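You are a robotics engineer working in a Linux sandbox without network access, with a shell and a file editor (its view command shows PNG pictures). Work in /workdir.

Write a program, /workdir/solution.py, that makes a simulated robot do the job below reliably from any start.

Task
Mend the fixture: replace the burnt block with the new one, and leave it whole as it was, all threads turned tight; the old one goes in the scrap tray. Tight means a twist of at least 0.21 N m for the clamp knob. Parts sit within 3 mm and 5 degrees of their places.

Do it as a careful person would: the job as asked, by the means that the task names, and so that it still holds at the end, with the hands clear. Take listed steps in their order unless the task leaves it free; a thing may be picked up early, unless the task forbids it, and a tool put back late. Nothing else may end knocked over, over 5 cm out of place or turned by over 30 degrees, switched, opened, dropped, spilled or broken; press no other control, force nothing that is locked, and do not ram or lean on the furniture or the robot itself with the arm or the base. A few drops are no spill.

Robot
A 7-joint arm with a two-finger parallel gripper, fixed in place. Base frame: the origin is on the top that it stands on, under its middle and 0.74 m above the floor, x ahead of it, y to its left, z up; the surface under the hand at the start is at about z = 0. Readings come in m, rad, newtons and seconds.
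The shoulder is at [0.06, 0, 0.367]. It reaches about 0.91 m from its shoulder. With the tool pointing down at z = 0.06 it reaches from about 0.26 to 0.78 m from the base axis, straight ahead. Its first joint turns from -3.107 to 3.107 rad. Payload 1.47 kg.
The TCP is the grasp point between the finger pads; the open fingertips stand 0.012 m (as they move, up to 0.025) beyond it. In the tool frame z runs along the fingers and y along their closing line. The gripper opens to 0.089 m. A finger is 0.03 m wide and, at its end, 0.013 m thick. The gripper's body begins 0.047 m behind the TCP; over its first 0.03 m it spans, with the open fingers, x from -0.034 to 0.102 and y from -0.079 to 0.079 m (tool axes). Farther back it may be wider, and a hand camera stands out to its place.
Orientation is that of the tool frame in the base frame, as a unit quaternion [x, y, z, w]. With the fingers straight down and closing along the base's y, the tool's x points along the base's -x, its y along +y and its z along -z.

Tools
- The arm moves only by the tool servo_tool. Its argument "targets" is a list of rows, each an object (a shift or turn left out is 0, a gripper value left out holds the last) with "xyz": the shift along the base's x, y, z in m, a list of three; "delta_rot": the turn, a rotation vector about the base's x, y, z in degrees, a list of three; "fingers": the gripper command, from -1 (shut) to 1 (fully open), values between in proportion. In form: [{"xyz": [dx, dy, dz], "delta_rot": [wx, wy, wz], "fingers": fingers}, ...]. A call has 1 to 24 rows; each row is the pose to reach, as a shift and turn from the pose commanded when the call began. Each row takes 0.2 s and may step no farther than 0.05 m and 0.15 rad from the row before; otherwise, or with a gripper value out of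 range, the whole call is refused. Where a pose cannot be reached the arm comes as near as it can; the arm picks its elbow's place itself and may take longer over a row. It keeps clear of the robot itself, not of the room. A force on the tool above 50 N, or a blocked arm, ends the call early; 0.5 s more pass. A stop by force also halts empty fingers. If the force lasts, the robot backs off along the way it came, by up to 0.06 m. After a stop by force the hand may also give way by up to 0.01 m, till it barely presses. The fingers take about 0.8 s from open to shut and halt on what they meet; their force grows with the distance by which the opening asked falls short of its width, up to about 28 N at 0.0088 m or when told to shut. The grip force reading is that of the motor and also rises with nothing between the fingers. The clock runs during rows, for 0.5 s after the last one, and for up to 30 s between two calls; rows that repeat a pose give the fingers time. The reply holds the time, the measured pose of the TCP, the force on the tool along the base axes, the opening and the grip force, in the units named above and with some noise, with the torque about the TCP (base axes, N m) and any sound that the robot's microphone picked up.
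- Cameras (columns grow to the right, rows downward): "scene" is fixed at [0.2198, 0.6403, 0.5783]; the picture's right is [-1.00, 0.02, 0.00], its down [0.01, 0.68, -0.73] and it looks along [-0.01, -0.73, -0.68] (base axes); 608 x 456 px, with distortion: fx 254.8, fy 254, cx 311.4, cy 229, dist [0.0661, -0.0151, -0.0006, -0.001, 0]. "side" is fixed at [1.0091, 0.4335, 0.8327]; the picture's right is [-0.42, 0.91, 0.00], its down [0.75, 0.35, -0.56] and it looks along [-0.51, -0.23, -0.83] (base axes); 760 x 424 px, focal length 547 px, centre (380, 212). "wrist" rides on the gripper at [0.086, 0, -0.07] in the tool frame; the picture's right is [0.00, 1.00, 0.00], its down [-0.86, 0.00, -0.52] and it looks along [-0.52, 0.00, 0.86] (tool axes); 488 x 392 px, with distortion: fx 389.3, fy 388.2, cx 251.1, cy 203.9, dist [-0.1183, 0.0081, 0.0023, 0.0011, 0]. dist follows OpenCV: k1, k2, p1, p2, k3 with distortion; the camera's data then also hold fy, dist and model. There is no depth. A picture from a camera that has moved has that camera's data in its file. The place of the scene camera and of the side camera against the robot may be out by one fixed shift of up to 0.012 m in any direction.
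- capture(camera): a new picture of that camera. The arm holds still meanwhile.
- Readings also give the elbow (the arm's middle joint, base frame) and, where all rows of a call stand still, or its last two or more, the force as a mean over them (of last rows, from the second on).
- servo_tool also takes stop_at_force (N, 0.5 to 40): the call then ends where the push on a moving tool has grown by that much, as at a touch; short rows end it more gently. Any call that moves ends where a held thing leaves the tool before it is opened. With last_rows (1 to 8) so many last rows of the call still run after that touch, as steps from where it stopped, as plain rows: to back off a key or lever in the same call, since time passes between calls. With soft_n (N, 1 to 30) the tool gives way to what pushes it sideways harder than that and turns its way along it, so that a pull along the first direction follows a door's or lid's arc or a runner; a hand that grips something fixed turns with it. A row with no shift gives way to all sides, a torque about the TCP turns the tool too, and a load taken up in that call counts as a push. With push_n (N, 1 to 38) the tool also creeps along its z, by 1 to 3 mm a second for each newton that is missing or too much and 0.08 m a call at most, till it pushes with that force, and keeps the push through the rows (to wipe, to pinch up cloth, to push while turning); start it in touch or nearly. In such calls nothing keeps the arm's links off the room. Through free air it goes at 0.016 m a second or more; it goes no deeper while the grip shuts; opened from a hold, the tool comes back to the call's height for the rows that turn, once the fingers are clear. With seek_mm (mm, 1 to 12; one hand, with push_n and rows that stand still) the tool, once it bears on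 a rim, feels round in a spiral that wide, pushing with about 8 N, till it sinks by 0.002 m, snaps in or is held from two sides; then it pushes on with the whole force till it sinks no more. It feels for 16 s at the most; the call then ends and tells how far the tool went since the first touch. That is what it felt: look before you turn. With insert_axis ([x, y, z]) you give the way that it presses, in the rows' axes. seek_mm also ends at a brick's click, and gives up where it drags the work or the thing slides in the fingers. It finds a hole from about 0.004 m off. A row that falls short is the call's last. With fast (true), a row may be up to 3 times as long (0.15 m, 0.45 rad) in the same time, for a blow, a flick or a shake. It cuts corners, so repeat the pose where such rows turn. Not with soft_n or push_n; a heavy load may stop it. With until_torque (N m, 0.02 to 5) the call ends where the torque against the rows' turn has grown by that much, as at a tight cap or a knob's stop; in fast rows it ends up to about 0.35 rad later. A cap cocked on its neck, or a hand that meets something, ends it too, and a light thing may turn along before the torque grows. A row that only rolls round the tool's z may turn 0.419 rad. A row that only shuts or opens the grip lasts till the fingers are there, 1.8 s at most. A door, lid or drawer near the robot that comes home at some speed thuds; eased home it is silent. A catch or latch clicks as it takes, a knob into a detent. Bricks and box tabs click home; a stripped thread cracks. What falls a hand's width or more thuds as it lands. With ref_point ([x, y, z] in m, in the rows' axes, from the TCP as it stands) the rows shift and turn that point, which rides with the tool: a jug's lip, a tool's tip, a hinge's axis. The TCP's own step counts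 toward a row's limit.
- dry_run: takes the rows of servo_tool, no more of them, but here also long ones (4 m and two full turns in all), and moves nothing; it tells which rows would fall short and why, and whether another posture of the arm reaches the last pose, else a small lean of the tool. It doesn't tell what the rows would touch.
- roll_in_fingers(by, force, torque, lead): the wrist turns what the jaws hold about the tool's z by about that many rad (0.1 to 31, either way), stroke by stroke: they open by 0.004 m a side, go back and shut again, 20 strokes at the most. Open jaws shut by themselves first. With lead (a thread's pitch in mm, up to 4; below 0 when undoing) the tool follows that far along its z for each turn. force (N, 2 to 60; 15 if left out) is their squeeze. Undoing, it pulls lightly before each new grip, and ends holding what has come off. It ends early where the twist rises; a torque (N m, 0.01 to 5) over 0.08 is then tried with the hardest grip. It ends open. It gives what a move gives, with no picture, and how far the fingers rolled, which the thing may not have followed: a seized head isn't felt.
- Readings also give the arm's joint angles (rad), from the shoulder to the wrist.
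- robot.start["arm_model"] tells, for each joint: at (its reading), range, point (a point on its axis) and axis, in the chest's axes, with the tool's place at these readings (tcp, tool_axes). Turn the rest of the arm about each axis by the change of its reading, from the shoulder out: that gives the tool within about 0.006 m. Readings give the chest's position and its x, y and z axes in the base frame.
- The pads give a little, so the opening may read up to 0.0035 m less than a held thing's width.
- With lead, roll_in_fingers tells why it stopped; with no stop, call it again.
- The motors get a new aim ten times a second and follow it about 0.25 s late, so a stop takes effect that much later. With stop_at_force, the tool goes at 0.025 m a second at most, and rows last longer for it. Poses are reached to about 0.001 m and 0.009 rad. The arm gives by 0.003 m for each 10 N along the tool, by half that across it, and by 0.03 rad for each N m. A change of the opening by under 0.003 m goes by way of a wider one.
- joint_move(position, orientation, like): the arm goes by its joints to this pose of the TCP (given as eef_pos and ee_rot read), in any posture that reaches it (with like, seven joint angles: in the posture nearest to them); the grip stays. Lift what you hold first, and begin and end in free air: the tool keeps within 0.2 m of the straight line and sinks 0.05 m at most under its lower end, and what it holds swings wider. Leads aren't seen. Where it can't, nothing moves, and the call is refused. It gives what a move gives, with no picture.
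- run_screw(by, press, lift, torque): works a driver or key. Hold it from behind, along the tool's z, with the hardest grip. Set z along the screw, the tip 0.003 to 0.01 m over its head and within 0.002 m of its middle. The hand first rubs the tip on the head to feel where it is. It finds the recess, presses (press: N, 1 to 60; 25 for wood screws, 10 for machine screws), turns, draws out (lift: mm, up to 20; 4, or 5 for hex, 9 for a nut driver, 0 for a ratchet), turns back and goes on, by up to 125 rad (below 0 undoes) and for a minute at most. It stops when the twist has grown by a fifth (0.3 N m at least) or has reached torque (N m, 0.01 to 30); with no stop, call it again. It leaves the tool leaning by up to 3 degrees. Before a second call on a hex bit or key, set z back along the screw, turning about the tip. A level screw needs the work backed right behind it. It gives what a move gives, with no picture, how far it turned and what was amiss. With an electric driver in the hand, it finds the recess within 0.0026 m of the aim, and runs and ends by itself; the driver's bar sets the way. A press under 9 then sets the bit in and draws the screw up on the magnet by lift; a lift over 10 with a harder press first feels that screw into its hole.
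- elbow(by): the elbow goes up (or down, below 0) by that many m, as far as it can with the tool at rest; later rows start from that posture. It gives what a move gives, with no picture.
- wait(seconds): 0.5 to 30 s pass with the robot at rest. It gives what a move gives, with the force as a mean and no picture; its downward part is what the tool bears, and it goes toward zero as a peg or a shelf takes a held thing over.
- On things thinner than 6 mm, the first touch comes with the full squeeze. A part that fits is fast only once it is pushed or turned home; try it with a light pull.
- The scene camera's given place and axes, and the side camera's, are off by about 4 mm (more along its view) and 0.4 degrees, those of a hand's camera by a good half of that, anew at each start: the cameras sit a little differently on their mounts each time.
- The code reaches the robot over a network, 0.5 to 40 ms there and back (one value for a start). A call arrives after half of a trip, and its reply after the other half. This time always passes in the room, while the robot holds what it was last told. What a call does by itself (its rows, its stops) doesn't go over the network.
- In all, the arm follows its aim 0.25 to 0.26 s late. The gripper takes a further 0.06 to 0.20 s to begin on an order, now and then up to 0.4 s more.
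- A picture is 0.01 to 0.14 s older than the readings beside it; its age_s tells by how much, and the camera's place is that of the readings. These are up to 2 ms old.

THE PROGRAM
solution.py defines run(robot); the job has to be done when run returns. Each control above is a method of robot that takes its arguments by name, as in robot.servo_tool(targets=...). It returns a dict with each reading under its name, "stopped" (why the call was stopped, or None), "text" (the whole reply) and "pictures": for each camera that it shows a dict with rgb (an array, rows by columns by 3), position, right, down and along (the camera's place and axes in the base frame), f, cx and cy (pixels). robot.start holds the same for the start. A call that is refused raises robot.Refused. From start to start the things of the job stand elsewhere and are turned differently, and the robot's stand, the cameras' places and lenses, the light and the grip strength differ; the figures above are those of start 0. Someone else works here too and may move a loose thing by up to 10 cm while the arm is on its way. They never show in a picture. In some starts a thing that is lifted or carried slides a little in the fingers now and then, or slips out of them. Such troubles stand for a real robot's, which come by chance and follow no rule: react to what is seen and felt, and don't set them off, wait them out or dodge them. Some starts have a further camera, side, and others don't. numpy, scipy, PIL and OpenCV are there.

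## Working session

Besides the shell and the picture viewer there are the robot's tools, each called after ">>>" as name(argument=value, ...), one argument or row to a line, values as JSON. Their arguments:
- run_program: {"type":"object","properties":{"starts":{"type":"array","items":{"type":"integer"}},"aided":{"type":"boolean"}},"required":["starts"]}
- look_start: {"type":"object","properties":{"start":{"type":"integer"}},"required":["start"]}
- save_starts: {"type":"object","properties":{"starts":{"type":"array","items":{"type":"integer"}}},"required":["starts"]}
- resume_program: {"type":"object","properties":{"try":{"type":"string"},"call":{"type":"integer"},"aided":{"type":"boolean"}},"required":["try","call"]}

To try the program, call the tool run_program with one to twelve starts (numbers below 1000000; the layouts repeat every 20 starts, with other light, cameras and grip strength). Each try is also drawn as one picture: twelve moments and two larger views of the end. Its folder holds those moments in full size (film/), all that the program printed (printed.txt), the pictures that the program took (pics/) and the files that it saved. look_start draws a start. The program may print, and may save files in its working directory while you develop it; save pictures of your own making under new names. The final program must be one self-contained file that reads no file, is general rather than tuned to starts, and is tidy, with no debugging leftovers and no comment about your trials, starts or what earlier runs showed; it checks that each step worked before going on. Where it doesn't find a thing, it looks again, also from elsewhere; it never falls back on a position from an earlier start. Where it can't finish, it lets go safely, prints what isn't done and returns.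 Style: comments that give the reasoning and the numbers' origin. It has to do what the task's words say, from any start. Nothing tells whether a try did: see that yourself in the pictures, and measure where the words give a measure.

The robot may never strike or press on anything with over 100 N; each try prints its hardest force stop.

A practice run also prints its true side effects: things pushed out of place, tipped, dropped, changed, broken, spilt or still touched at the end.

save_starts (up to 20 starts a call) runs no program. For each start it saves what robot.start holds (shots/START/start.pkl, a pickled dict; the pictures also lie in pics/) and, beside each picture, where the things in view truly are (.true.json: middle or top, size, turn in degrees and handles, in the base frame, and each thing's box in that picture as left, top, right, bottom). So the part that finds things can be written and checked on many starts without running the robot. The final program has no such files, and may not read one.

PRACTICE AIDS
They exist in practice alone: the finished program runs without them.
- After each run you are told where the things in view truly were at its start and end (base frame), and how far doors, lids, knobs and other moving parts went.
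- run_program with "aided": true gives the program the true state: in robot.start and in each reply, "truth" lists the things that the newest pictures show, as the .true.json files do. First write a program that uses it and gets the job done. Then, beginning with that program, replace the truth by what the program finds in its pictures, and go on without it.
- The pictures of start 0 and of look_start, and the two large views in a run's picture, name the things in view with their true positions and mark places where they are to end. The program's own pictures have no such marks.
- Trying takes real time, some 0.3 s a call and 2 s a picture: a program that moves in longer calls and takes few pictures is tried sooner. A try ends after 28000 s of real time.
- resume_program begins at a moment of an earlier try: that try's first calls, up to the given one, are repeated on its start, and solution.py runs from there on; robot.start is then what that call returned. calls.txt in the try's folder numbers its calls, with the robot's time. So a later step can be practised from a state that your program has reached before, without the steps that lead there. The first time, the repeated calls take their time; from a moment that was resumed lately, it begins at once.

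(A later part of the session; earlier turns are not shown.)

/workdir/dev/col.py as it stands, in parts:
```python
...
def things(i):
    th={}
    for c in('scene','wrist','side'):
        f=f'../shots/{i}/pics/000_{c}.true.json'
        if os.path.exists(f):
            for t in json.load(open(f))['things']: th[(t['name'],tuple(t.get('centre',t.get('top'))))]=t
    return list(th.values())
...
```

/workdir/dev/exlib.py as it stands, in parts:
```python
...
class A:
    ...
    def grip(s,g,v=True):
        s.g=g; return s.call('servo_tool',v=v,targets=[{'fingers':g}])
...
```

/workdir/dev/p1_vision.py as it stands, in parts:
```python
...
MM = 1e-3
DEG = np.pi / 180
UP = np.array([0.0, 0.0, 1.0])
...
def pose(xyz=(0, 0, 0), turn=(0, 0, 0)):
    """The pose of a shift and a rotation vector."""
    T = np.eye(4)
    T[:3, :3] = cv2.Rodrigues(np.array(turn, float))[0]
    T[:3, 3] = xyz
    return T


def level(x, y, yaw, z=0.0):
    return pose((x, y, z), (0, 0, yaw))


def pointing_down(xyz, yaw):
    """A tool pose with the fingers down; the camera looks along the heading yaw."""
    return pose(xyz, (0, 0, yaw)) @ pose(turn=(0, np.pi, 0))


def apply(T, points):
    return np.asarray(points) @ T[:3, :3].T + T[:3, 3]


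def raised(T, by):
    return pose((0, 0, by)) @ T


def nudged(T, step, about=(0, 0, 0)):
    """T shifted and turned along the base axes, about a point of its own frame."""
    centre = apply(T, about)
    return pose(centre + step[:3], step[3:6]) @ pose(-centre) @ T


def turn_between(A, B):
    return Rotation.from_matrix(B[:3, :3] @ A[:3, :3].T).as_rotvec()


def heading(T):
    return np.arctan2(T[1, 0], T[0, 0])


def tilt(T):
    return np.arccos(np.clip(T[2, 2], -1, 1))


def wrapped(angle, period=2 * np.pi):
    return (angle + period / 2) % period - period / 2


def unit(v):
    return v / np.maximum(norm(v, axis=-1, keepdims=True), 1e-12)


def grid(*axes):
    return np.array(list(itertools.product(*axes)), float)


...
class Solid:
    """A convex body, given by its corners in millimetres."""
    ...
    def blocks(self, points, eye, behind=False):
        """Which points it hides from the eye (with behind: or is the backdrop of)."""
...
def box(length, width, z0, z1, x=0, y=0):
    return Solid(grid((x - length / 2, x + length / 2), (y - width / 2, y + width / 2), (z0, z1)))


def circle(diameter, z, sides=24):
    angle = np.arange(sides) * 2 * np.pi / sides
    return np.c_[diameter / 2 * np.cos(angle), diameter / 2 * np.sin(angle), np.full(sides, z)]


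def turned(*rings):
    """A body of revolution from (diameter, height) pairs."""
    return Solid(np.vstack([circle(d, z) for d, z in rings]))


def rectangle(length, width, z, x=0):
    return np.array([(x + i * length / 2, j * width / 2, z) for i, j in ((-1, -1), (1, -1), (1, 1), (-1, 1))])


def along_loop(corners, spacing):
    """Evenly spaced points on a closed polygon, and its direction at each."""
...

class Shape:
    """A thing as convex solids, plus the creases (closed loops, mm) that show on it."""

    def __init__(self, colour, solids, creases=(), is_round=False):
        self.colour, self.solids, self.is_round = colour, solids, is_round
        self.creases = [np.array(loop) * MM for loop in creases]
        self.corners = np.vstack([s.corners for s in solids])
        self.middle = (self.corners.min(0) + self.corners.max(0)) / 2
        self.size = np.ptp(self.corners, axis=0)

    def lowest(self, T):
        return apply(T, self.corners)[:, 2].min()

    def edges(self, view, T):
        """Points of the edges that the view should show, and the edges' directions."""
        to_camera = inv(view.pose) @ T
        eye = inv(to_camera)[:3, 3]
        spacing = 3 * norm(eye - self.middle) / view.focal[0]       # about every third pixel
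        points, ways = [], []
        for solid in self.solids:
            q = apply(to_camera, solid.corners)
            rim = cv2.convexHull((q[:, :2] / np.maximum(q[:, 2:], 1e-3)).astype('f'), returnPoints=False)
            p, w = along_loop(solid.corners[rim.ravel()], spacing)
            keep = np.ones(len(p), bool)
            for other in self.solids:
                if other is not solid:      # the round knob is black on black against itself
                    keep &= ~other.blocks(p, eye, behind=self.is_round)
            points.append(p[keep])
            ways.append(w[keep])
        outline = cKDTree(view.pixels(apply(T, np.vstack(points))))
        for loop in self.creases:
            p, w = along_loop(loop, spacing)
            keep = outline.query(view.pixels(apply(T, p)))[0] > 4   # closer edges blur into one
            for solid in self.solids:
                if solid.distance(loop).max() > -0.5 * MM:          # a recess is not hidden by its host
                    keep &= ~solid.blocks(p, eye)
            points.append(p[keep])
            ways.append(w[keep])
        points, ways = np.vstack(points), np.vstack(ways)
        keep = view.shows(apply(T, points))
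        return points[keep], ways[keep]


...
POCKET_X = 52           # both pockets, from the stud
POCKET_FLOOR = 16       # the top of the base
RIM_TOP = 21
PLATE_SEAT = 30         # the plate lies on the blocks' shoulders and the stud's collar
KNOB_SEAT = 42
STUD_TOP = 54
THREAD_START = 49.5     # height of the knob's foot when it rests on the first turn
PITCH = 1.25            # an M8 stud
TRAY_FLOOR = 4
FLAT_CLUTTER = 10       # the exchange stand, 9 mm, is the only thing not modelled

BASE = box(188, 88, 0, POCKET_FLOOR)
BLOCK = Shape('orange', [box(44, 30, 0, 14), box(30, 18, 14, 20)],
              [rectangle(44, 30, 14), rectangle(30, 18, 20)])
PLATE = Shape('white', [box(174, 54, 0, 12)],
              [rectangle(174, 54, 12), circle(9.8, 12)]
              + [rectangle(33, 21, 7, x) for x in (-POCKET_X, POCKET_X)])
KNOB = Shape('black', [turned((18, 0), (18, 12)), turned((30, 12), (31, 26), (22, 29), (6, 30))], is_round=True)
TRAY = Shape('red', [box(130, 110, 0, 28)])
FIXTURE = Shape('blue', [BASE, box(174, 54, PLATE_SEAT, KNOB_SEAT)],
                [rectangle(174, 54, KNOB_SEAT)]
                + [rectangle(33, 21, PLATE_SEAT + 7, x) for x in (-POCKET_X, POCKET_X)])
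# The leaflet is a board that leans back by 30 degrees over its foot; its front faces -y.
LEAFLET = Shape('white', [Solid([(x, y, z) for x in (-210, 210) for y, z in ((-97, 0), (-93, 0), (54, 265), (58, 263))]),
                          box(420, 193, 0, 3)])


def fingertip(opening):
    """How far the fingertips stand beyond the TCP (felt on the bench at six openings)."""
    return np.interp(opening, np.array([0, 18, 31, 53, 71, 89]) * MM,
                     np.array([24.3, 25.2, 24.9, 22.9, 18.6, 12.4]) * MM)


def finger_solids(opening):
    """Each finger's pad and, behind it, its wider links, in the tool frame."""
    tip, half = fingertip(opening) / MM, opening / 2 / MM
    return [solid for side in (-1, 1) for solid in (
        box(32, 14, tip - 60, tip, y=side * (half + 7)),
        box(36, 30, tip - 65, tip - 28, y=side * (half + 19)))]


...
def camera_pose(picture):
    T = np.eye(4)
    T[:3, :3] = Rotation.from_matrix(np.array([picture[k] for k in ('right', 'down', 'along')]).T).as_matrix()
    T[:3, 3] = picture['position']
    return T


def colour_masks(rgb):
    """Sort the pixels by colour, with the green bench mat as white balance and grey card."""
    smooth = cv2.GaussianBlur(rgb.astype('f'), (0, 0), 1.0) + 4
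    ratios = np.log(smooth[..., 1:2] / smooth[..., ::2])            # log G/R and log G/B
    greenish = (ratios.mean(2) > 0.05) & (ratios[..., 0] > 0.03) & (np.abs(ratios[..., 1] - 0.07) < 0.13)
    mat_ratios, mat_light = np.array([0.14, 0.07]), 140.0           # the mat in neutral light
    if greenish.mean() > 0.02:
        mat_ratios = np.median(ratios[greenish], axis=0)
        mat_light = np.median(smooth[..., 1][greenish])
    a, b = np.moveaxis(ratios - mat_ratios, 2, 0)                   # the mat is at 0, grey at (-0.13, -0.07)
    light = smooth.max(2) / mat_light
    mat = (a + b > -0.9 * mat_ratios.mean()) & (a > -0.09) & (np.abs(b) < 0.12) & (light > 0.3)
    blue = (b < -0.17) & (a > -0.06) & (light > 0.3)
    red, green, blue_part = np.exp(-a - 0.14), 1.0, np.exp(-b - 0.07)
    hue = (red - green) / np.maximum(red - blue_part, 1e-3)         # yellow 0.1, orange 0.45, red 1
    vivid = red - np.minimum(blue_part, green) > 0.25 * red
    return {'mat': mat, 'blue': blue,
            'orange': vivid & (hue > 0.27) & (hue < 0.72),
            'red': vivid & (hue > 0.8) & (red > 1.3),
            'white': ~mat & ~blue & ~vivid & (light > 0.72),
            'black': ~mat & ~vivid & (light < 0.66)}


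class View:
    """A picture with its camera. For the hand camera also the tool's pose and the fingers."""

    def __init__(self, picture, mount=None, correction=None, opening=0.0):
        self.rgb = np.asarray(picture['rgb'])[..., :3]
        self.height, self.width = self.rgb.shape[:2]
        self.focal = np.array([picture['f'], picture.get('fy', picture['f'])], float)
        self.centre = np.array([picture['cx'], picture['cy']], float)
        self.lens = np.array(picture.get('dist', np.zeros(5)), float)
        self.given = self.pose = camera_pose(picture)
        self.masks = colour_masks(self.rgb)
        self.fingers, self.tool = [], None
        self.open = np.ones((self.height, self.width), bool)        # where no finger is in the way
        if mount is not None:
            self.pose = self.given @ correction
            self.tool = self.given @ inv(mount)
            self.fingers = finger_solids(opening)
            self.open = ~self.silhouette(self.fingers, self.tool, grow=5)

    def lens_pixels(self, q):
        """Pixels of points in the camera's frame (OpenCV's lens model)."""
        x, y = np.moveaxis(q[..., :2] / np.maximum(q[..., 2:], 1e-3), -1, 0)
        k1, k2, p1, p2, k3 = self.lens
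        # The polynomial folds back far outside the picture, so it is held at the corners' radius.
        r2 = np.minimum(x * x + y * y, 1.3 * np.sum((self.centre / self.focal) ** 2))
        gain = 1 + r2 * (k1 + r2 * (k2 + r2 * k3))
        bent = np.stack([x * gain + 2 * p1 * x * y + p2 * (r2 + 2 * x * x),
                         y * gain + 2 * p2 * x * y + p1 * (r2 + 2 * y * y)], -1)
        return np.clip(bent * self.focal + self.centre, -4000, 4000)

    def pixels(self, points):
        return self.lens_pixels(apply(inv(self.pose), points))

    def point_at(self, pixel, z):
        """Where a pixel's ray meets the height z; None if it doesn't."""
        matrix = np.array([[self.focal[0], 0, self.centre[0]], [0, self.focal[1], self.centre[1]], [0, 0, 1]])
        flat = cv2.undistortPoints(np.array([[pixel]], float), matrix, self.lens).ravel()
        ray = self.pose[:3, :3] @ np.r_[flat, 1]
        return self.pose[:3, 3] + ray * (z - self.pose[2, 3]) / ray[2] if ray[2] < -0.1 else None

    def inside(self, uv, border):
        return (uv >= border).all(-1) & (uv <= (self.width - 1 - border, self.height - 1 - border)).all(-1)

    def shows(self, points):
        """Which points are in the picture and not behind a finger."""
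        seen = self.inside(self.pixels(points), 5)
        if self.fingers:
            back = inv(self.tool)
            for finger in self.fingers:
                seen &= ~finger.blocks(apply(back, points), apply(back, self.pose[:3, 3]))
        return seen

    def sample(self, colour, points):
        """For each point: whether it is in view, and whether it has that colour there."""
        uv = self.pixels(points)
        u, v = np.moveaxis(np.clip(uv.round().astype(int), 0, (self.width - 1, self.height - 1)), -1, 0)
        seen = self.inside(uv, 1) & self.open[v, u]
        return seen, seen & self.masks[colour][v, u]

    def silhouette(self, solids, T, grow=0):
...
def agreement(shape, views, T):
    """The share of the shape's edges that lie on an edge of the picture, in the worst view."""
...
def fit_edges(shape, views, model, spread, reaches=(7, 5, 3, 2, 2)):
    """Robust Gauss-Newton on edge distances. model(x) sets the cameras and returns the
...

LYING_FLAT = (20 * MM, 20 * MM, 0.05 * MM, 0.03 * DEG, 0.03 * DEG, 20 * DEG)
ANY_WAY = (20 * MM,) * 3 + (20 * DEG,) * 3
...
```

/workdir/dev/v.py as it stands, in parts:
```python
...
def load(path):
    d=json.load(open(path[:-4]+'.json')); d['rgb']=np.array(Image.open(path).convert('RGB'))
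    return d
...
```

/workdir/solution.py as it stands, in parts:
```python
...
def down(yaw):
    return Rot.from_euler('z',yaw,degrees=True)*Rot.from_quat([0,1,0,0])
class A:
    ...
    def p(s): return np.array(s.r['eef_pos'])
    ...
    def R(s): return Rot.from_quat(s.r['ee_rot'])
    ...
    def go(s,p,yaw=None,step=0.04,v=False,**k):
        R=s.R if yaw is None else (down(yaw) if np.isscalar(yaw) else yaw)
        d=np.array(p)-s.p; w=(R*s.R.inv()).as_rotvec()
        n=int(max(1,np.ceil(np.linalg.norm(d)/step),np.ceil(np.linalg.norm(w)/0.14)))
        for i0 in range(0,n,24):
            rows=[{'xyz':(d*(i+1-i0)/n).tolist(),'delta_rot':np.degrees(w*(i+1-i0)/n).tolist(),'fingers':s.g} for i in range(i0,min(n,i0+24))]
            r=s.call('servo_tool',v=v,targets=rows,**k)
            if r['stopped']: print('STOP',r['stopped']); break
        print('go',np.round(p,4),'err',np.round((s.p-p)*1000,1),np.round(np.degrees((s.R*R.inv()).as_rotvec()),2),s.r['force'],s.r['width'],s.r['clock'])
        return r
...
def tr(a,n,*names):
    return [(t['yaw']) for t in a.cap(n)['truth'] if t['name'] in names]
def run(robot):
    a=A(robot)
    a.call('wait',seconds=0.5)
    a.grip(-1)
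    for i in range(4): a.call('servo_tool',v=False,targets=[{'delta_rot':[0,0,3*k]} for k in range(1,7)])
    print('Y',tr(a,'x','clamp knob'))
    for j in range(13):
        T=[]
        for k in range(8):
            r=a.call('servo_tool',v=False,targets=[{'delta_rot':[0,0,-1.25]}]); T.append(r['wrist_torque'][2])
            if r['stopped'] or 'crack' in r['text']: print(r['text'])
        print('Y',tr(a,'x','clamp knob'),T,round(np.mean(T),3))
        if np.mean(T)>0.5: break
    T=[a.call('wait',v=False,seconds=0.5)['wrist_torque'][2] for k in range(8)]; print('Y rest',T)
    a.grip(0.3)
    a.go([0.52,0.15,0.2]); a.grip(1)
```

```bash
cd /workdir/dev; python3 - <<'E'
s=open('p1_vision.py').read()
a=s.index('class Shape:'); b=s.index('    def edges(self, view, T):')
s=s[:a]+'''class Shape:
    """A thing as convex solids, plus the creases (closed loops, mm) that show on it.

    colours: for each solid, the colours that it may show; the first of all is the thing's own.
    handle: the box (mm) that the pads may bear on. tips: the fingertips' height (mm) over
    its foot in the proper grip. rests: the turns (degrees) in which it can come to lie.
    """

    def __init__(self, colours, solids, creases=(), is_round=False, handle=None, tips=0, rests=()):
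        self.colours, self.solids, self.is_round = [names.split() for names in colours], solids, is_round
        self.creases = [np.array(loop) * MM for loop in creases]
        self.corners = np.vstack([s.corners for s in solids])
        self.middle = (self.corners.min(0) + self.corners.max(0)) / 2
        self.size = np.ptp(self.corners, axis=0)
        self.tips = tips * MM
        self.rests = [np.eye(4)] + [pose(turn=np.array(turn) * DEG) for turn in rests]
        # Corners alone would let the stud pass through the middle of the long plate.
        spread = grid(np.linspace(-1, 1, 15), (-1, 0, 1), (0,)) * np.ptp(solids[0].corners, axis=0) / 2
        self.points = self.corners if is_round else np.vstack([self.corners, spread])
        if handle:
            self.handle = grid(*np.linspace(handle.corners.min(0), handle.corners.max(0), 5).T)

    def lowest(self, T):
        return apply(T, self.corners)[:, 2].min()

    def resting(self, T, xy):
        """The pose T, shifted so that it lies on the bench with its middle at xy."""
        return pose((*(xy - apply(T, self.middle)[:2]), -self.lowest(T))) @ T

'''+s[b:]
a=s.index("BASE = box("); b=s.index("def fingertip(")
s=s[:a]+'''BASE = box(188, 88, 0, POCKET_FLOOR)
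STUD = turned((8, 0), (8, STUD_TOP))
FRAME = [BASE, STUD, turned((16, 0), (16, PLATE_SEAT))] + [box(54, 40, 0, RIM_TOP, x) for x in (-POCKET_X, POCKET_X)]
# On a block the fingertips must stay above its pocket's rim, 5 mm over its foot.
BLOCK_BUILD = dict(solids=[box(44, 30, 0, 14), box(30, 18, 14, 20)], handle=box(44, 30, 0, 14), tips=6.8,
                   rests=[(90, 0, 0), (0, 90, 0), (180, 0, 0)])
BLOCK = Shape(['orange', 'orange'], creases=[rectangle(44, 30, 14), rectangle(30, 18, 20)], **BLOCK_BUILD)
BURNT = Shape(['orange black', 'black'], creases=[rectangle(44, 30, 14)], **BLOCK_BUILD)
PLATE = Shape(['white'], [box(174, 54, 0, 12)],
              [rectangle(174, 54, 12), circle(9.8, 12)] + [rectangle(33, 21, 7, x) for x in (-POCKET_X, POCKET_X)],
              handle=box(30, 54, 0, 12), tips=2, rests=[(180, 0, 0)])
KNOB = Shape(['black', 'black'], [turned((20, 0), (20, 17)), turned((32, 17), (32, 27.4), (18, 29.4), (2, 30))],
             is_round=True, handle=box(10, 10, 15, 28), tips=10, rests=[(90, 0, 0), (70, 0, 0), (180, 0, 0)])
TRAY = Shape(['red white orange black'], [box(130, 110, 0, 28)], [rectangle(130, 110, 28)])
FIXTURE = Shape([], [BASE, box(174, 54, PLATE_SEAT, KNOB_SEAT)],
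                [rectangle(174, 54, KNOB_SEAT)]
                + [rectangle(33, 21, PLATE_SEAT + 7, x) for x in (-POCKET_X, POCKET_X)])
# The leaflet is a board that leans back by 30 degrees over its foot; its front faces -y.
LEAFLET = Shape([], [Solid([(x, y, z) for x in (-210, 210) for y, z in ((-97, 0), (-93, 0), (54, 265), (58, 263))]),
                     box(420, 193, 0, 3)])


'''+s[b:]
s=s.replace('FLAT_CLUTTER = 10       # the exchange stand, 9 mm, is the only thing not modelled\n','')
a=s.index("    blue = (b <"); b=s.index("class View:")
s=s[:a]+'''    blue = (b < -0.17) & (a > 0.02) & (light > 0.3)
    red, green, blue_part = np.exp(-a - 0.14), 1.0, np.exp(-b - 0.07)
    hue = (red - green) / np.maximum(red - blue_part, 1e-3)         # yellow 0.1, orange 0.45, red 1
    vivid = red - np.minimum(blue_part, green) > 0.25 * red
    grey = ~mat & ~blue & ~vivid
    relief = np.abs(light - cv2.blur(light, (9, 9)))
    return {'mat': mat, 'white': grey & (light > 0.72), 'black': grey & (light <= 0.72),
            'orange': vivid & (hue > 0.27) & (hue < 0.72),
            'red': vivid & (hue > 0.8) & (red > 1.3),
            'print': ~mat & (cv2.dilate(relief, np.ones((15, 15), np.uint8)) > 0.15)}


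'''+s[b:]
a=s.index("        self.fingers, self.tool = [], None"); b=s.index("    def lens_pixels")
s=s[:a]+'''        self.screens = []                                           # (solid, pose) of all that hides edges
        self.open = np.ones((self.height, self.width), bool)        # where the hand is not in the way
        if mount is not None:
            self.pose = self.given @ correction
            self.tool = self.given @ inv(mount)
            self.cover(finger_solids(opening), self.tool)

    def cover(self, solids, T):
        """Leave out what these solids, right in front of the lens, hide."""
        self.screens += [(solid, T) for solid in solids]
        self.open &= ~self.silhouette(solids, T, grow=5)

'''+s[b:]
a=s.index("    def shows(self"); b=s.index("    def sample(")
s=s[:a]+'''    def shows(self, points):
        """Which points are in the picture and not behind anything known."""
        seen = self.inside(self.pixels(points), 5)
        for solid, T in self.screens:
            back = inv(T)
            seen &= ~solid.blocks(apply(back, points), apply(back, self.pose[:3, 3]))
        return seen

'''+s[b:]
a=s.index("LYING_FLAT = ")
s=s[:a]+'''# How far a fit may shift (x, y, z) and turn (about x, y, z) a thing.
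LYING_FLAT = (20 * MM, 20 * MM, 0.05 * MM, 0.03 * DEG, 0.03 * DEG, 20 * DEG)
LEVEL = (20 * MM, 20 * MM, 20 * MM, 0.03 * DEG, 0.03 * DEG, 20 * DEG)
ANY_WAY = (20 * MM,) * 3 + (20 * DEG,) * 3


def fit_pose(shape, views, T, spread, **options):
    return fit_edges(shape, views, lambda x: nudged(T, x, shape.middle), spread, **options)


def fit_at_rest(shape, views, T):
    """Fit freely, then hold the thing level, and on the bench, where that explains the pictures as well."""
    T = fit_pose(shape, views, T, ANY_WAY)
    needed = agreement(shape, views, T) - 0.08
    for spread in (LEVEL, LYING_FLAT):
        if tilt(T) > 15 * DEG or spread is LYING_FLAT and T[2, 3] > 4 * MM:
            break
        start = level(T[0, 3], T[1, 3], heading(T), T[2, 3] if spread is LEVEL else 0)
        trial = fit_pose(shape, views, start, spread, reaches=(5, 3, 2, 2))
        if agreement(shape, views, trial) >= needed:
            T = trial
    return T


def colour_share(shape, view, T):
    """The share of the thing's pixels that have its colours, in its worst solid."""
    left = view.open & ~view.silhouette([], T)
    distance = [norm(apply(T, solid.corners.mean(0)) - view.pose[:3, 3]) for solid in shape.solids]
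    whole = np.count_nonzero(view.silhouette(shape.solids, T) & left)
    shares = []
    for k in np.argsort(distance):
        drawn = view.silhouette([shape.solids[k]], T) & left
        left = left & ~drawn
        if np.count_nonzero(drawn) > max(0.25 * whole, 30):
            shares.append(np.any([view.masks[colour][drawn] for colour in shape.colours[k]], axis=0).mean())
    return min(shares, default=0.0)


def likeness(shape, views, T):
    """0 to 1: how well both edges and colours bear out the pose."""
    return agreement(shape, views, T) * min(1.0, min(colour_share(shape, view, T) for view in views) / 0.6)


def climb(score, T, steps, about):
    """Pattern search for the pose of highest score; steps are rows of shift and turn."""
    best = score(T)
    for scale in (1, 0.5, 0.25):
        for _ in range(12):
            start = best
            for step, sign in itertools.product(steps, (scale, -scale)):
                trial = nudged(T, sign * step, about)
                value = score(trial)
                if value > best:
                    best, T = value, trial
            if best == start:
                break
    return best, T


def blobs(view, shape, ignore=False):
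    """Patches of the shape's colour and about its size: (filled mask, its middle in space)."""
    mask = view.masks[shape.colours[0][0]] & view.open & ~np.asarray(ignore)
    mask = cv2.morphologyEx(mask.astype(np.uint8), cv2.MORPH_OPEN, np.ones((2, 2), np.uint8))
    # The scorch mark cuts the burnt block's orange into pieces, up to 25 mm apart.
    gap = int(np.clip(25 * MM * view.focal[0] / view.pose[2, 3], 3, 61)) if shape is BURNT else 3
    joined = cv2.morphologyEx(mask, cv2.MORPH_CLOSE, np.ones((gap | 1,) * 2, np.uint8))
    for contour in cv2.findContours(joined, cv2.RETR_EXTERNAL, cv2.CHAIN_APPROX_SIMPLE)[0]:
        hull = cv2.convexHull(contour)
        moments = cv2.moments(hull)
        if moments['m00'] < 20:
            continue
        point = view.point_at(np.array([moments['m10'], moments['m01']]) / moments['m00'], shape.middle[2])
        if point is None or norm(point[:2]) > 1.0:      # well out of the arm's reach
            continue
        depth = apply(inv(view.pose), point)[2]
        if 0.25 < moments['m00'] * (depth / view.focal[0]) ** 2 / (shape.size[0] * shape.size[1]) < 4:
            yield cv2.fillConvexPoly(np.zeros_like(mask), hull, 1).view(bool), point


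def fit_blob(shape, view, blob, point, rest=np.eye(4), any_height=False):
    """The pose, lying as in rest, whose silhouette best covers the blob; and their overlap (0 to 1)."""
    area = np.count_nonzero(blob & view.open)

    def overlap(T):
        drawn = view.silhouette(shape.solids, T) & view.open
        both = np.count_nonzero(drawn & blob)
        return both / max(np.count_nonzero(drawn) + area - both, 1)

    T = max((shape.resting(level(0, 0, yaw) @ rest, point[:2]) for yaw in np.arange(24) * 15 * DEG), key=overlap)
    stride = shape.size[0] / 15
    steps = [(stride, 0, 0, 0, 0, 0), (0, stride, 0, 0, 0, 0), (0, 0, 0, 0, 0, 8 * DEG)]
    if any_height:
        steps.append((*(10 * MM * unit(view.pose[:3, 3] - point)), 0, 0, 0))
    return climb(overlap, T, np.array(steps), shape.middle)


def sightings(shape, views, ignore):
    """Rough poses of all that could be the shape lying on the bench, the likeliest first."""
    found = []
    ring = along_loop(rectangle(*(shape.size[:2] + 80 * MM), 0), 10 * MM)[0]
    for view in views:
        for blob, point in blobs(view, shape, ignore(view)):
            overlap, T = fit_blob(shape, view, blob, point)
            seen, mat = view.sample('mat', apply(T, ring))      # the leaflet's drawings have no mat round them
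            if overlap > 0.4:
                found.append((overlap + mat.sum() / max(seen.sum(), 1) / 2 + seen.mean() / 4, T))
    return [T for _, T in sorted(found, key=lambda entry: -entry[0])]


# ---------------------------------------------------------------- the bench from above

BENCH_CORNER, BENCH_SIZE = np.array([-0.3, -0.95]), np.array([1.4, 1.9])    # the arm's reach, and a margin


def bench_map(views, colour, z, cell):
    """For each cell of the bench, whether some view shows the colour at the height z there."""
    cells = np.moveaxis(np.indices((BENCH_SIZE / cell).astype(int)), 0, -1) * cell + BENCH_CORNER
    points = np.dstack([cells, np.full(cells.shape[:2], z)])
    return np.any([view.sample(colour, points)[1] for view in views], axis=0)


def match_pattern(views, pattern, cell, yaws):
    """The level pose at which a pattern of (colour, weight, points in mm) scores best, and that score."""
    pad = int(np.ceil(max(norm(points[:, :2], axis=1).max() for *_, points in pattern) * MM / cell))
    layers = [(np.pad(bench_map(views, colour, z * MM, cell), pad).astype('f') * np.float32(weight / len(points)),
               points[points[:, 2] == z] * MM)
              for colour, weight, points in pattern for z in np.unique(points[:, 2])]
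    rows, columns = (BENCH_SIZE / cell).astype(int)
    best = -np.inf, None
    for yaw in yaws:
        total = np.zeros((rows, columns), 'f')
        for image, points in layers:
            for i, j in (apply(level(0, 0, yaw), points)[:, :2] / cell).round().astype(int) + pad:
                total += image[i:i + rows, j:j + columns]
        total = cv2.blur(total, (3, 3))         # picks the middle of a plateau
        if total.max() > best[0]:
            best = total.max(), level(*(np.unravel_index(total.argmax(), total.shape) * np.array(cell) + BENCH_CORNER), yaw)
    return best


def find_fixture(view):
    """A white frame with a dark knob and two windows, as an island on the mat; the score is 1 at most."""
    frame = np.vstack([grid((-78, -62, -46, -30, 30, 46, 62, 78), (-21, 21), (KNOB_SEAT,)),
                       grid((-82, 82), (-10, 10), (KNOB_SEAT,))])
    dark = np.vstack([grid((-POCKET_X - 6, -POCKET_X + 6, POCKET_X - 6, POCKET_X + 6), (0,), (PLATE_SEAT + 6,)),
                      grid((-7, 7), (-7, 7), (68,))])
    island = grid(np.linspace(-85, 85, 7), (-36, 0, 36), (POCKET_FLOOR,))
    shore = along_loop(rectangle(260, 140, 0), 30)[0]
    pattern = [('white', 0.5, frame), ('white', -0.3, dark), ('mat', -0.7, island), ('red', -0.7, island),
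               ('mat', 0.5, shore)]
    return match_pattern([view], pattern, 4 * MM, np.arange(0, 180, 5) * DEG)


def find_leaflet(views):
    """The leaflet's pose: printed paper, no mat within its outline, and mat all round its foot."""
    board = np.array([(x, -95 + 0.575 * z, z) for x, z in grid(np.linspace(-198, 198, 11), (12, 70, 130, 190, 250))])
    foot = grid(np.linspace(-198, 198, 11), (-85, 0, 85), (0,))
    pattern = [('mat', -2.0, np.vstack([board, foot])), ('mat', 1.0, along_loop(rectangle(446, 219, 0), 20)[0]),
               ('print', 0.6, board)]
    return match_pattern(views, pattern, 8 * MM, np.arange(0, 360, 3) * DEG)
'''
s=s.replace("left = view.open & ~view.silhouette([], T)","left = view.open")
open('p1_vision.py','w').write(s)
E
cat > t1.py <<'E'
from tl import *
from col import things
LEAF={}
for i in [k for k in range(40) if k!=22]:
    for t in things(i):
        if t['name']=='fixture leaflet': LEAF[i%20]=t
for i in [k for k in range(40) if k!=22]:
    s=pickle.load(open(f'../shots/{i}/start.pkl','rb')); th=things(i)+things(i%20)
    V={c:View(p) if c!='wrist' else View(p,mount,np.eye(4),s['width']) for c,p in s['pictures'].items()}
    out=f'{i:2d}'; t0=time.time(); tr=[t for t in th if t['name']=='guide plate'][0]
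    for c in V:
        v,T=find_fixture(V[c]); out+=f" | {c} {v:.2f} {norm(T[:2,3]-tr['centre'][:2])*1000:4.0f} {wrapped(heading(T)-tr['yaw']*DEG,np.pi)/DEG:3.0f}"
    t1=time.time(); v,L=find_leaflet([V['scene'],V['wrist']]); t=LEAF.get(i%20)
    out+=f' | leaf {v:.2f} '+(str((round(norm(L[:2,3]-t['centre'][:2])*1000),round(wrapped(heading(L)-t['yaw']*DEG)/DEG))) if t else '?')
    print(out,f'{t1-t0:.1f} {time.time()-t1:.1f}')
E
python3 t1.py
```

```text
 0 | scene 0.94    6   0 | wrist 0.97    6   0 | side 0.98    8   0 | leaf 1.04 (12, 0) 1.9 1.0
 1 | scene 0.98    6   0 | wrist 0.90    3   0 | side 0.97    8   0 | leaf 0.63 (875, -111) 2.1 1.0
 2 | scene 0.96   14   0 | wrist 0.81    4   0 | side 0.97    4   0 | leaf 1.03 ? 2.2 0.9
 3 | scene 0.93    9   0 | wrist 0.40  332   0 | side 0.97    9   0 | leaf 0.97 ? 1.7 1.0
 4 | scene 0.97   14   0 | wrist 0.85   10   0 | side 0.97    8   0 | leaf 0.99 (2, -180) 1.9 0.9
 5 | scene 0.96    6   0 | wrist 0.53  493   0 | side 0.95   16   0 | leaf 0.69 (932, 3) 1.9 1.0
 6 | scene 0.90    3   0 | wrist 0.57  268   0 | side 0.92    6   0 | leaf 1.12 (10, 1) 2.2 0.9
 7 | scene 0.94    6   0 | wrist 0.49  504   0 | side 0.90    8   0 | leaf 0.91 ? 2.1 0.9
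 8 | scene 1.00    9   0 | wrist 0.91    6   0 | side 0.96    0   0 | leaf 0.89 (16, 179) 2.0 1.1
 9 | scene 0.95    8   0 | wrist 0.49  451   5 | side 0.95    8   0 | leaf 0.71 ? 2.2 0.8
10 | scene 0.87   29   0 | wrist 0.85    6   0 | side 0.91   15   0 | leaf 1.12 (17, 0) 2.0 1.0
11 | scene 0.99   12   0 | wrist 0.48  324 -90 | side 0.99    9   0 | leaf 0.56 (53, -179) 2.2 1.0
12 | scene 0.81   17   0 | wrist 0.64    1   0 | side 0.96    3   0 | leaf 0.83 (221, -153) 2.1 0.9
13 | scene 0.93   10   0 | wrist 0.94    6   0 | side 0.98    4   0 | leaf 1.05 (4, -179) 2.0 0.9
14 | scene 0.99   10   0 | wrist 0.83    6   0 | side 0.97    8   0 | leaf 0.89 (18, -1) 2.3 1.0
15 | scene 0.99    1   0 | wrist 0.65    1   0 | side 0.90   21   0 | leaf 0.85 (2, -3) 2.3 1.1
16 | scene 1.00    0   0 | wrist 0.78    4   0 | side 0.92   14   0 | leaf 0.90 (7, -178) 2.2 1.1
17 | scene 0.98    6   0 | wrist 0.71    6   0 | side 0.93    3   0 | leaf 1.02 (12, -1) 2.1 1.0
18 | scene 0.85   13   0 | wrist 0.47  387  75 | side 0.90    4   0 | leaf 0.96 (6, 1) 1.9 0.8
19 | scene 0.85   10   0 | wrist 0.57    6   0 | side 0.99    3   0 | leaf 0.99 (18, 179) 1.9 0.9
20 | scene 0.98    9   0 | wrist 0.99    6   0 | side 0.94    9   0 | leaf 1.08 (10, 0) 2.3 1.0
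21 | scene 0.97    6   0 | wrist 0.83    8   0 | side 0.98    3   0 | leaf 0.98 (3, -180) 2.0 1.1
23 | scene 0.94    9   0 | wrist 0.40  335   0 | side 0.94   13   0 | leaf 0.79 ? 2.1 1.0
24 | scene 0.98   14   0 | wrist 0.68    3   0 | side 0.88   12   0 | leaf 0.80 (19, 0) 2.2 1.0
25 | scene 0.98    6   0 | wrist 0.82    4   0 | side 0.98   13   0 | leaf 0.93 (6, 0) 2.2 0.9
26 | scene 0.91    3   0 | wrist 0.90    3   0 | side 0.91    6   0 | leaf 0.94 (22, 178) 2.1 0.9
27 | scene 0.95    6   0 | wrist 0.52  524   5 | side 0.92   10   0 | leaf 0.58 ? 2.1 0.9
28 | scene 0.98   16   0 | wrist 0.85    0   0 | side 0.98    6   0 | leaf 0.94 (4, 179) 1.8 0.8
29 | scene 0.97    6   0 | wrist 0.36  434   5 | side 0.97    4   0 | leaf 0.65 ? 2.1 0.9
30 | scene 0.91   17   0 | wrist 0.38  277   0 | side 0.99    6   0 | leaf 1.13 (17, 0) 1.8 0.8
31 | scene 1.00   13   0 | wrist 0.53  573 -90 | side 0.97   11   0 | leaf 0.84 (34, -179) 1.8 0.9
32 | scene 0.81   13   0 | wrist 0.89    3   0 | side 0.98    9   0 | leaf 0.99 (9, 0) 1.8 1.3
33 | scene 0.99   12   0 | wrist 0.91    2   0 | side 0.98   10   0 | leaf 1.03 (22, 178) 1.9 0.9
34 | scene 0.97    6   0 | wrist 0.72    6   0 | side 0.96    3   0 | leaf 0.93 (26, 179) 2.0 1.0
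35 | scene 0.97    1   0 | wrist 0.37  282   0 | side 0.98    7   0 | leaf 1.22 (2, 0) 2.2 1.0
36 | scene 0.97   14   0 | wrist 0.43  371 -90 | side 0.93   18   0 | leaf 0.94 (22, -1) 2.2 1.0
37 | scene 0.99    6   0 | wrist 0.50  563   0 | side 0.98    6   0 | leaf 0.53 (920, 17) 2.3 1.0
38 | scene 0.92    6   0 | wrist 0.50    4   0 | side 0.91   12   0 | leaf 0.93 (28, -179) 2.1 0.9
39 | scene 0.86    3   0 | wrist 0.57  299 -90 | side 0.96   14   0 | leaf 0.97 (8, -1) 2.3 1.0
```

```bash
cd /workdir/dev; python3 - <<'E'
s=open('p1_vision.py').read()
a=s.index("def bench_map(")
s=s[:a]+'''def bench_cells(cell):
    return np.moveaxis(np.indices((BENCH_SIZE / cell).astype(int)), 0, -1) * cell + BENCH_CORNER


def bench_map(views, colour, z, cell):
    """For each cell of the bench, whether some view shows the colour at the height z there."""
    points = np.insert(bench_cells(cell), 2, z, axis=2)
    return np.any([view.sample(colour, points)[1] for view in views], axis=0)


def match_pattern(views, pattern, cell, yaws, bias=lambda cells, yaw: 0):
    """The best score of a pattern of (colour, weight, points in mm), and the level pose that has it."""
    pad = int(np.ceil(max(norm(points[:, :2], axis=1).max() for *_, points in pattern) * MM / cell))
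    layers = [(np.pad(bench_map(views, colour, z * MM, cell), pad) * np.float32(weight / len(points)),
               points[points[:, 2] == z] * MM)
              for colour, weight, points in pattern for z in np.unique(points[:, 2])]
    cells = bench_cells(cell)
    rows, columns = cells.shape[:2]
    best = -np.inf, None
    for yaw in yaws:
        total = np.zeros((rows, columns), 'f')
        for image, points in layers:
            for i, j in (apply(level(0, 0, yaw), points)[:, :2] / cell).round().astype(int) + pad:
                total += image[i:i + rows, j:j + columns]
        total = cv2.blur(total, (3, 3)) + bias(cells, yaw)      # the blur picks the middle of a plateau
        if total.max() > best[0]:
            best = total.max(), level(*cells.reshape(-1, 2)[total.argmax()], yaw)
    return best


def find_fixture(view):
    """A white frame with a dark knob and two windows, as an island on the mat; the score is 1 at most."""
    frame = np.vstack([grid((-78, -62, -46, -30, 30, 46, 62, 78), (-21, 21), (KNOB_SEAT,)),
                       grid((-82, 82), (-10, 10), (KNOB_SEAT,))])
    dark = np.vstack([grid((-POCKET_X - 6, -POCKET_X + 6, POCKET_X - 6, POCKET_X + 6), (0,), (PLATE_SEAT + 6,)),
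                      grid((-7, 7), (-7, 7), (68,))])
    island = grid(np.linspace(-85, 85, 7), (-36, 0, 36), (POCKET_FLOOR,))
    shore = along_loop(rectangle(260, 140, 0), 30)[0]
    pattern = [('white', 0.5, frame), ('white', -0.3, dark), ('mat', -0.7, island), ('red', -0.7, island),
               ('mat', 0.5, shore)]
    return match_pattern([view], pattern, 4 * MM, np.arange(0, 180, 5) * DEG)


def find_leaflet(views, fixture):
    """The leaflet: printed paper, no mat within its outline, and mat all round its foot."""
    board = np.array([(x, -95 + 0.575 * z, z) for x, z in grid(np.linspace(-198, 198, 11), (12, 70, 130, 190, 250))])
    foot = grid(np.linspace(-198, 198, 11), (-85, 0, 85), (0,))
    pattern = [('mat', -2.0, np.vstack([board, foot])), ('mat', 1.0, along_loop(rectangle(446, 219, 0), 20)[0]),
               ('print', 0.6, board)]

    def facing_away(cells, yaw):        # it is there to be read at work
        return -0.3 * (unit(fixture[:2, 3] - cells) @ (np.sin(yaw), -np.cos(yaw)) < 0.2)

    return match_pattern(views, pattern, 8 * MM, np.arange(0, 360, 3) * DEG, facing_away)
'''
open('p1_vision.py','w').write(s)
E
cat > p2_robot.py <<'E'


# ---------------------------------------------------------------- the arm's build

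class Trouble(Exception):
    """A step went wrong in a way that a new look and a new try may mend."""


class Stuck(Exception):
    """The job can't go on."""


# From the robot's data sheet and arm model.
SHOULDER = np.array([0.06, 0.0, 0.367])
UPPER_ARM, FOREARM = 0.2975, 0.3595
WRIST_BACK, WRIST_ASIDE = 0.247, 0.076      # the wrist's centre, from the TCP
REACH = 0.635           # shoulder to wrist; the stretched arm has 0.649
NEAREST = 0.21          # the TCP from the shoulder's axis
TWIST = 2.65            # the last joint ends at 3.05 rad
FULL_OPENING = 0.089
HIGH = 0.37             # TCP height at which the fingertips are 8 cm over the leaflet, the tallest thing
# The robot's own column and the overhanging plate of its stand, the latter as the side camera shows it.
STAND = [box(320, 355, 0, 100, y=42), box(150, 150, 0, 450, x=60)]
# The hand as balls (x, y, z, radius; mm, tool frame): body, camera, side box, wrist.
HAND = np.array([(0, 0, -85, 46), (0, 48, -72, 32), (0, -48, -72, 32), (45, 0, -80, 36), (78, 0, -85, 34),
                 (92, 0, -58, 16), (-35, 0, -95, 35), (0, 0, -140, 52), (0, 0, -195, 55), (0, 0, -247, 60)]) * MM


def bearing(point):
    return np.arctan2(point[1], point[0] - SHOULDER[0])


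def radius(point):
    return norm(point[:2] - SHOULDER[:2])


def outward(point):
    return unit((point - SHOULDER) * (1, 1, 0))


def wrist_centre(T):
    along, out = T[:3, 2], outward(T[:3, 3])
    return T[:3, 3] - WRIST_BACK * along - WRIST_ASIDE * unit(out - along * (out @ along))


def elbow_above(wrist):
    """Where the elbow is when it is as high as it can be."""
    span = min(norm(wrist - SHOULDER), UPPER_ARM + FOREARM)
    way = unit(wrist - SHOULDER)
    ahead = (UPPER_ARM ** 2 - FOREARM ** 2 + span ** 2) / (2 * span)
    return SHOULDER + ahead * way + np.sqrt(max(UPPER_ARM ** 2 - ahead ** 2, 0)) * unit(UP - way * way[2])


def stretch(T):
    return norm(wrist_centre(T) - SHOULDER)


def pulled_in(T):
    """T, moved toward the shoulder's axis as far as the arm needs to reach it."""
    while stretch(T) > REACH and radius(T[:3, 3]) > 2 * NEAREST:
        T = pose(-2 * MM * outward(T[:3, 3])) @ T
    return T


def lean_and_twist(T):
    """The tool's lean (a rotation vector, in axes that turn with the arm) and the last joint's angle."""
    local = (pose(turn=(0, 0, -bearing(T[:3, 3]))) @ T)[:3, :3]
    lean = unit(np.cross(-UP, local[:, 2])) * np.arccos(np.clip(-local[2, 2], -1, 1))
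    return lean, wrapped(-heading(pose(turn=-lean)[:3, :3] @ local))


def tool_pose(point, twist, lean=(0, 0, 0)):
    """The inverse of lean_and_twist."""
    return level(*point[:2], bearing(point), point[2]) @ pose(turn=lean) @ pointing_down((0, 0, 0), np.pi - twist)


def backed_off(T, by):
    return T @ pose((0, 0, -by))


def straight(A, B, stride=0.03):
    """Poses from A to B (without A), close enough together to be rows of one move."""
    turn = turn_between(A, B)
    count = int(max(norm(B[:3, 3] - A[:3, 3]) / stride, norm(turn) / 0.12)) + 1
    return [nudged(A, np.r_[B[:3, 3] - A[:3, 3], turn] * (k + 1) / count) for k in range(count)]


def arc(A, B, twist, height, bulge):
    """Poses from A to B: up to the height, round the shoulder's axis, and down.
    The twist runs on from the last joint's reading, so that it never meets its end."""
    def polar(T):
        return np.r_[bearing(T[:3, 3]), radius(T[:3, 3]), np.r_[lean_and_twist(T)]]

    start, end = polar(A), polar(B)
    start[-1] = twist + wrapped(start[-1] - twist)
    count = int(max(norm(B[:2, 3] - A[:2, 3]) / 0.02, abs(end[-1] - start[-1]) / 0.2, 2))
    corners = [A]
    for share in np.linspace(0, 1, count + 1):
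        angle, far, *lean, twist = start + share * (end - start)
        far = max(far + bulge * np.sin(np.pi * share), NEAREST)
        point = np.array([SHOULDER[0] + far * np.cos(angle), far * np.sin(angle), height])
        corners.append(pulled_in(tool_pose(point, twist, lean)))
    corners.append(B)
    return [T for a, b in zip(corners, corners[1:]) for T in straight(a, b)]


def finger_points(opening):
    tip, half = fingertip(opening), opening / 2
    pad = grid((-15 * MM, 0, 15 * MM), (half, half + 13 * MM), (tip, tip - 14 * MM))
    links = grid((-16 * MM, 16 * MM), (half + 30 * MM,), (tip - 30 * MM, tip - 50 * MM))
    return np.vstack([pad, links, pad * (1, -1, 1), links * (1, -1, 1)])


class Arm:
    """The robot's controls, in terms of tool poses."""

    def __init__(self, robot):
        self.robot = robot
        self.note(robot.start)
        self.mount = inv(self.tool) @ camera_pose(robot.start['pictures']['wrist'])
        self.correction = np.eye(4)         # the true hand camera, in the frame of the stated one
        self.grip = None                    # the held thing's pose in the tool frame

    def note(self, reply):
        self.reply = reply
        self.tool = pose(reply['eef_pos'], Rotation.from_quat(reply['ee_rot']).as_rotvec())
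        self.opening = reply['width']
        self.twist = reply['joint angles'][-1]
        return reply['stopped']

    def do(self, control, **arguments):
        """Call a control; returns why it stopped, or None."""
        try:
            return self.note(getattr(self.robot, control)(**arguments))
        except self.robot.Refused as refusal:
            raise Trouble(f'{control} was refused: {refusal}')

    def view(self, picture):
        return View(picture, self.mount, self.correction, self.opening)

    def picture(self, camera):
        return self.robot.capture(camera=camera)['pictures'][camera]

    def follow(self, path, **options):
        """Run the poses as rows. They count from the measured pose, which makes up for any sag."""
        start = self.tool
        for first in range(0, len(path), 24):
            leg = path[first:first + 24]
            rows = [{'xyz': (T[:3, 3] - start[:3, 3]).tolist(), 'delta_rot': (turn_between(start, T) / DEG).tolist()}
                    for T in leg]
            stopped = self.do('servo_tool', targets=rows, **options)
            if stopped:
                return stopped
            start = leg[-1]
        return None

    def feel_to(self, goal, force):
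        """A slow straight move that ends at a touch; says whether it did."""
        return bool(self.follow(straight(self.tool, goal, 5 * MM), stop_at_force=force))

    def settle(self, goal, about=(0, 0, 0), force=6):
        """Bring a point of the tool frame to within 0.45 mm: a single move misses by up to 1 mm."""
        for _ in range(7):
            miss = apply(goal, about) - apply(self.tool, about)
            if norm(miss[:2]) < 0.45 * MM and abs(miss[2]) < 0.8 * MM and norm(turn_between(self.tool, goal)) < 0.6 * DEG:
                break
            if self.feel_to(goal, force):
                break

    def set_opening(self, opening):
        self.do('servo_tool', targets=[{'fingers': float(np.clip(2 * opening / FULL_OPENING - 1, -1, 1))}])

    def raise_elbow(self):
        """The clearances are reckoned with the elbow up, and some starts have it swung aside."""
        for _ in range(3):
            lack = elbow_above(wrist_centre(self.tool))[2] - self.reply['elbow'][2]
            if lack < 0.03:
                break
            self.do('elbow', by=float(lack))


# ---------------------------------------------------------------- the bench

class Thing:
    def __init__(self, name, shape, T=None):
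        self.name, self.shape, self.pose = name, shape, T


PLAY = 10 * MM          # between each open finger and the thing
MAP_CELL = 5 * MM


class Bench:
    """What stands where, and how the hand gets about among it."""

    def __init__(self, robot):
        self.arm = Arm(robot)
        self.cameras = [name for name in robot.start['pictures'] if name != 'wrist']
        self.overviews = [View(robot.start['pictures'][name]) for name in self.cameras]
        self.overviews.append(self.arm.view(robot.start['pictures']['wrist']))
        self.frame = None                   # the pose of the fixture's base
        self.leaflet = Thing('leaflet', LEAFLET)
        self.tray = Thing('scrap tray', TRAY)
        self.knob = Thing('knob', KNOB)
        self.plate = Thing('guide plate', PLATE)
        self.burnt = Thing('burnt block', BURNT)
        self.sound = Thing('sound block', BLOCK)
        self.new = Thing('new block', BLOCK)
        self.parts = [self.knob, self.plate, self.burnt, self.sound, self.new]
        self.held = None
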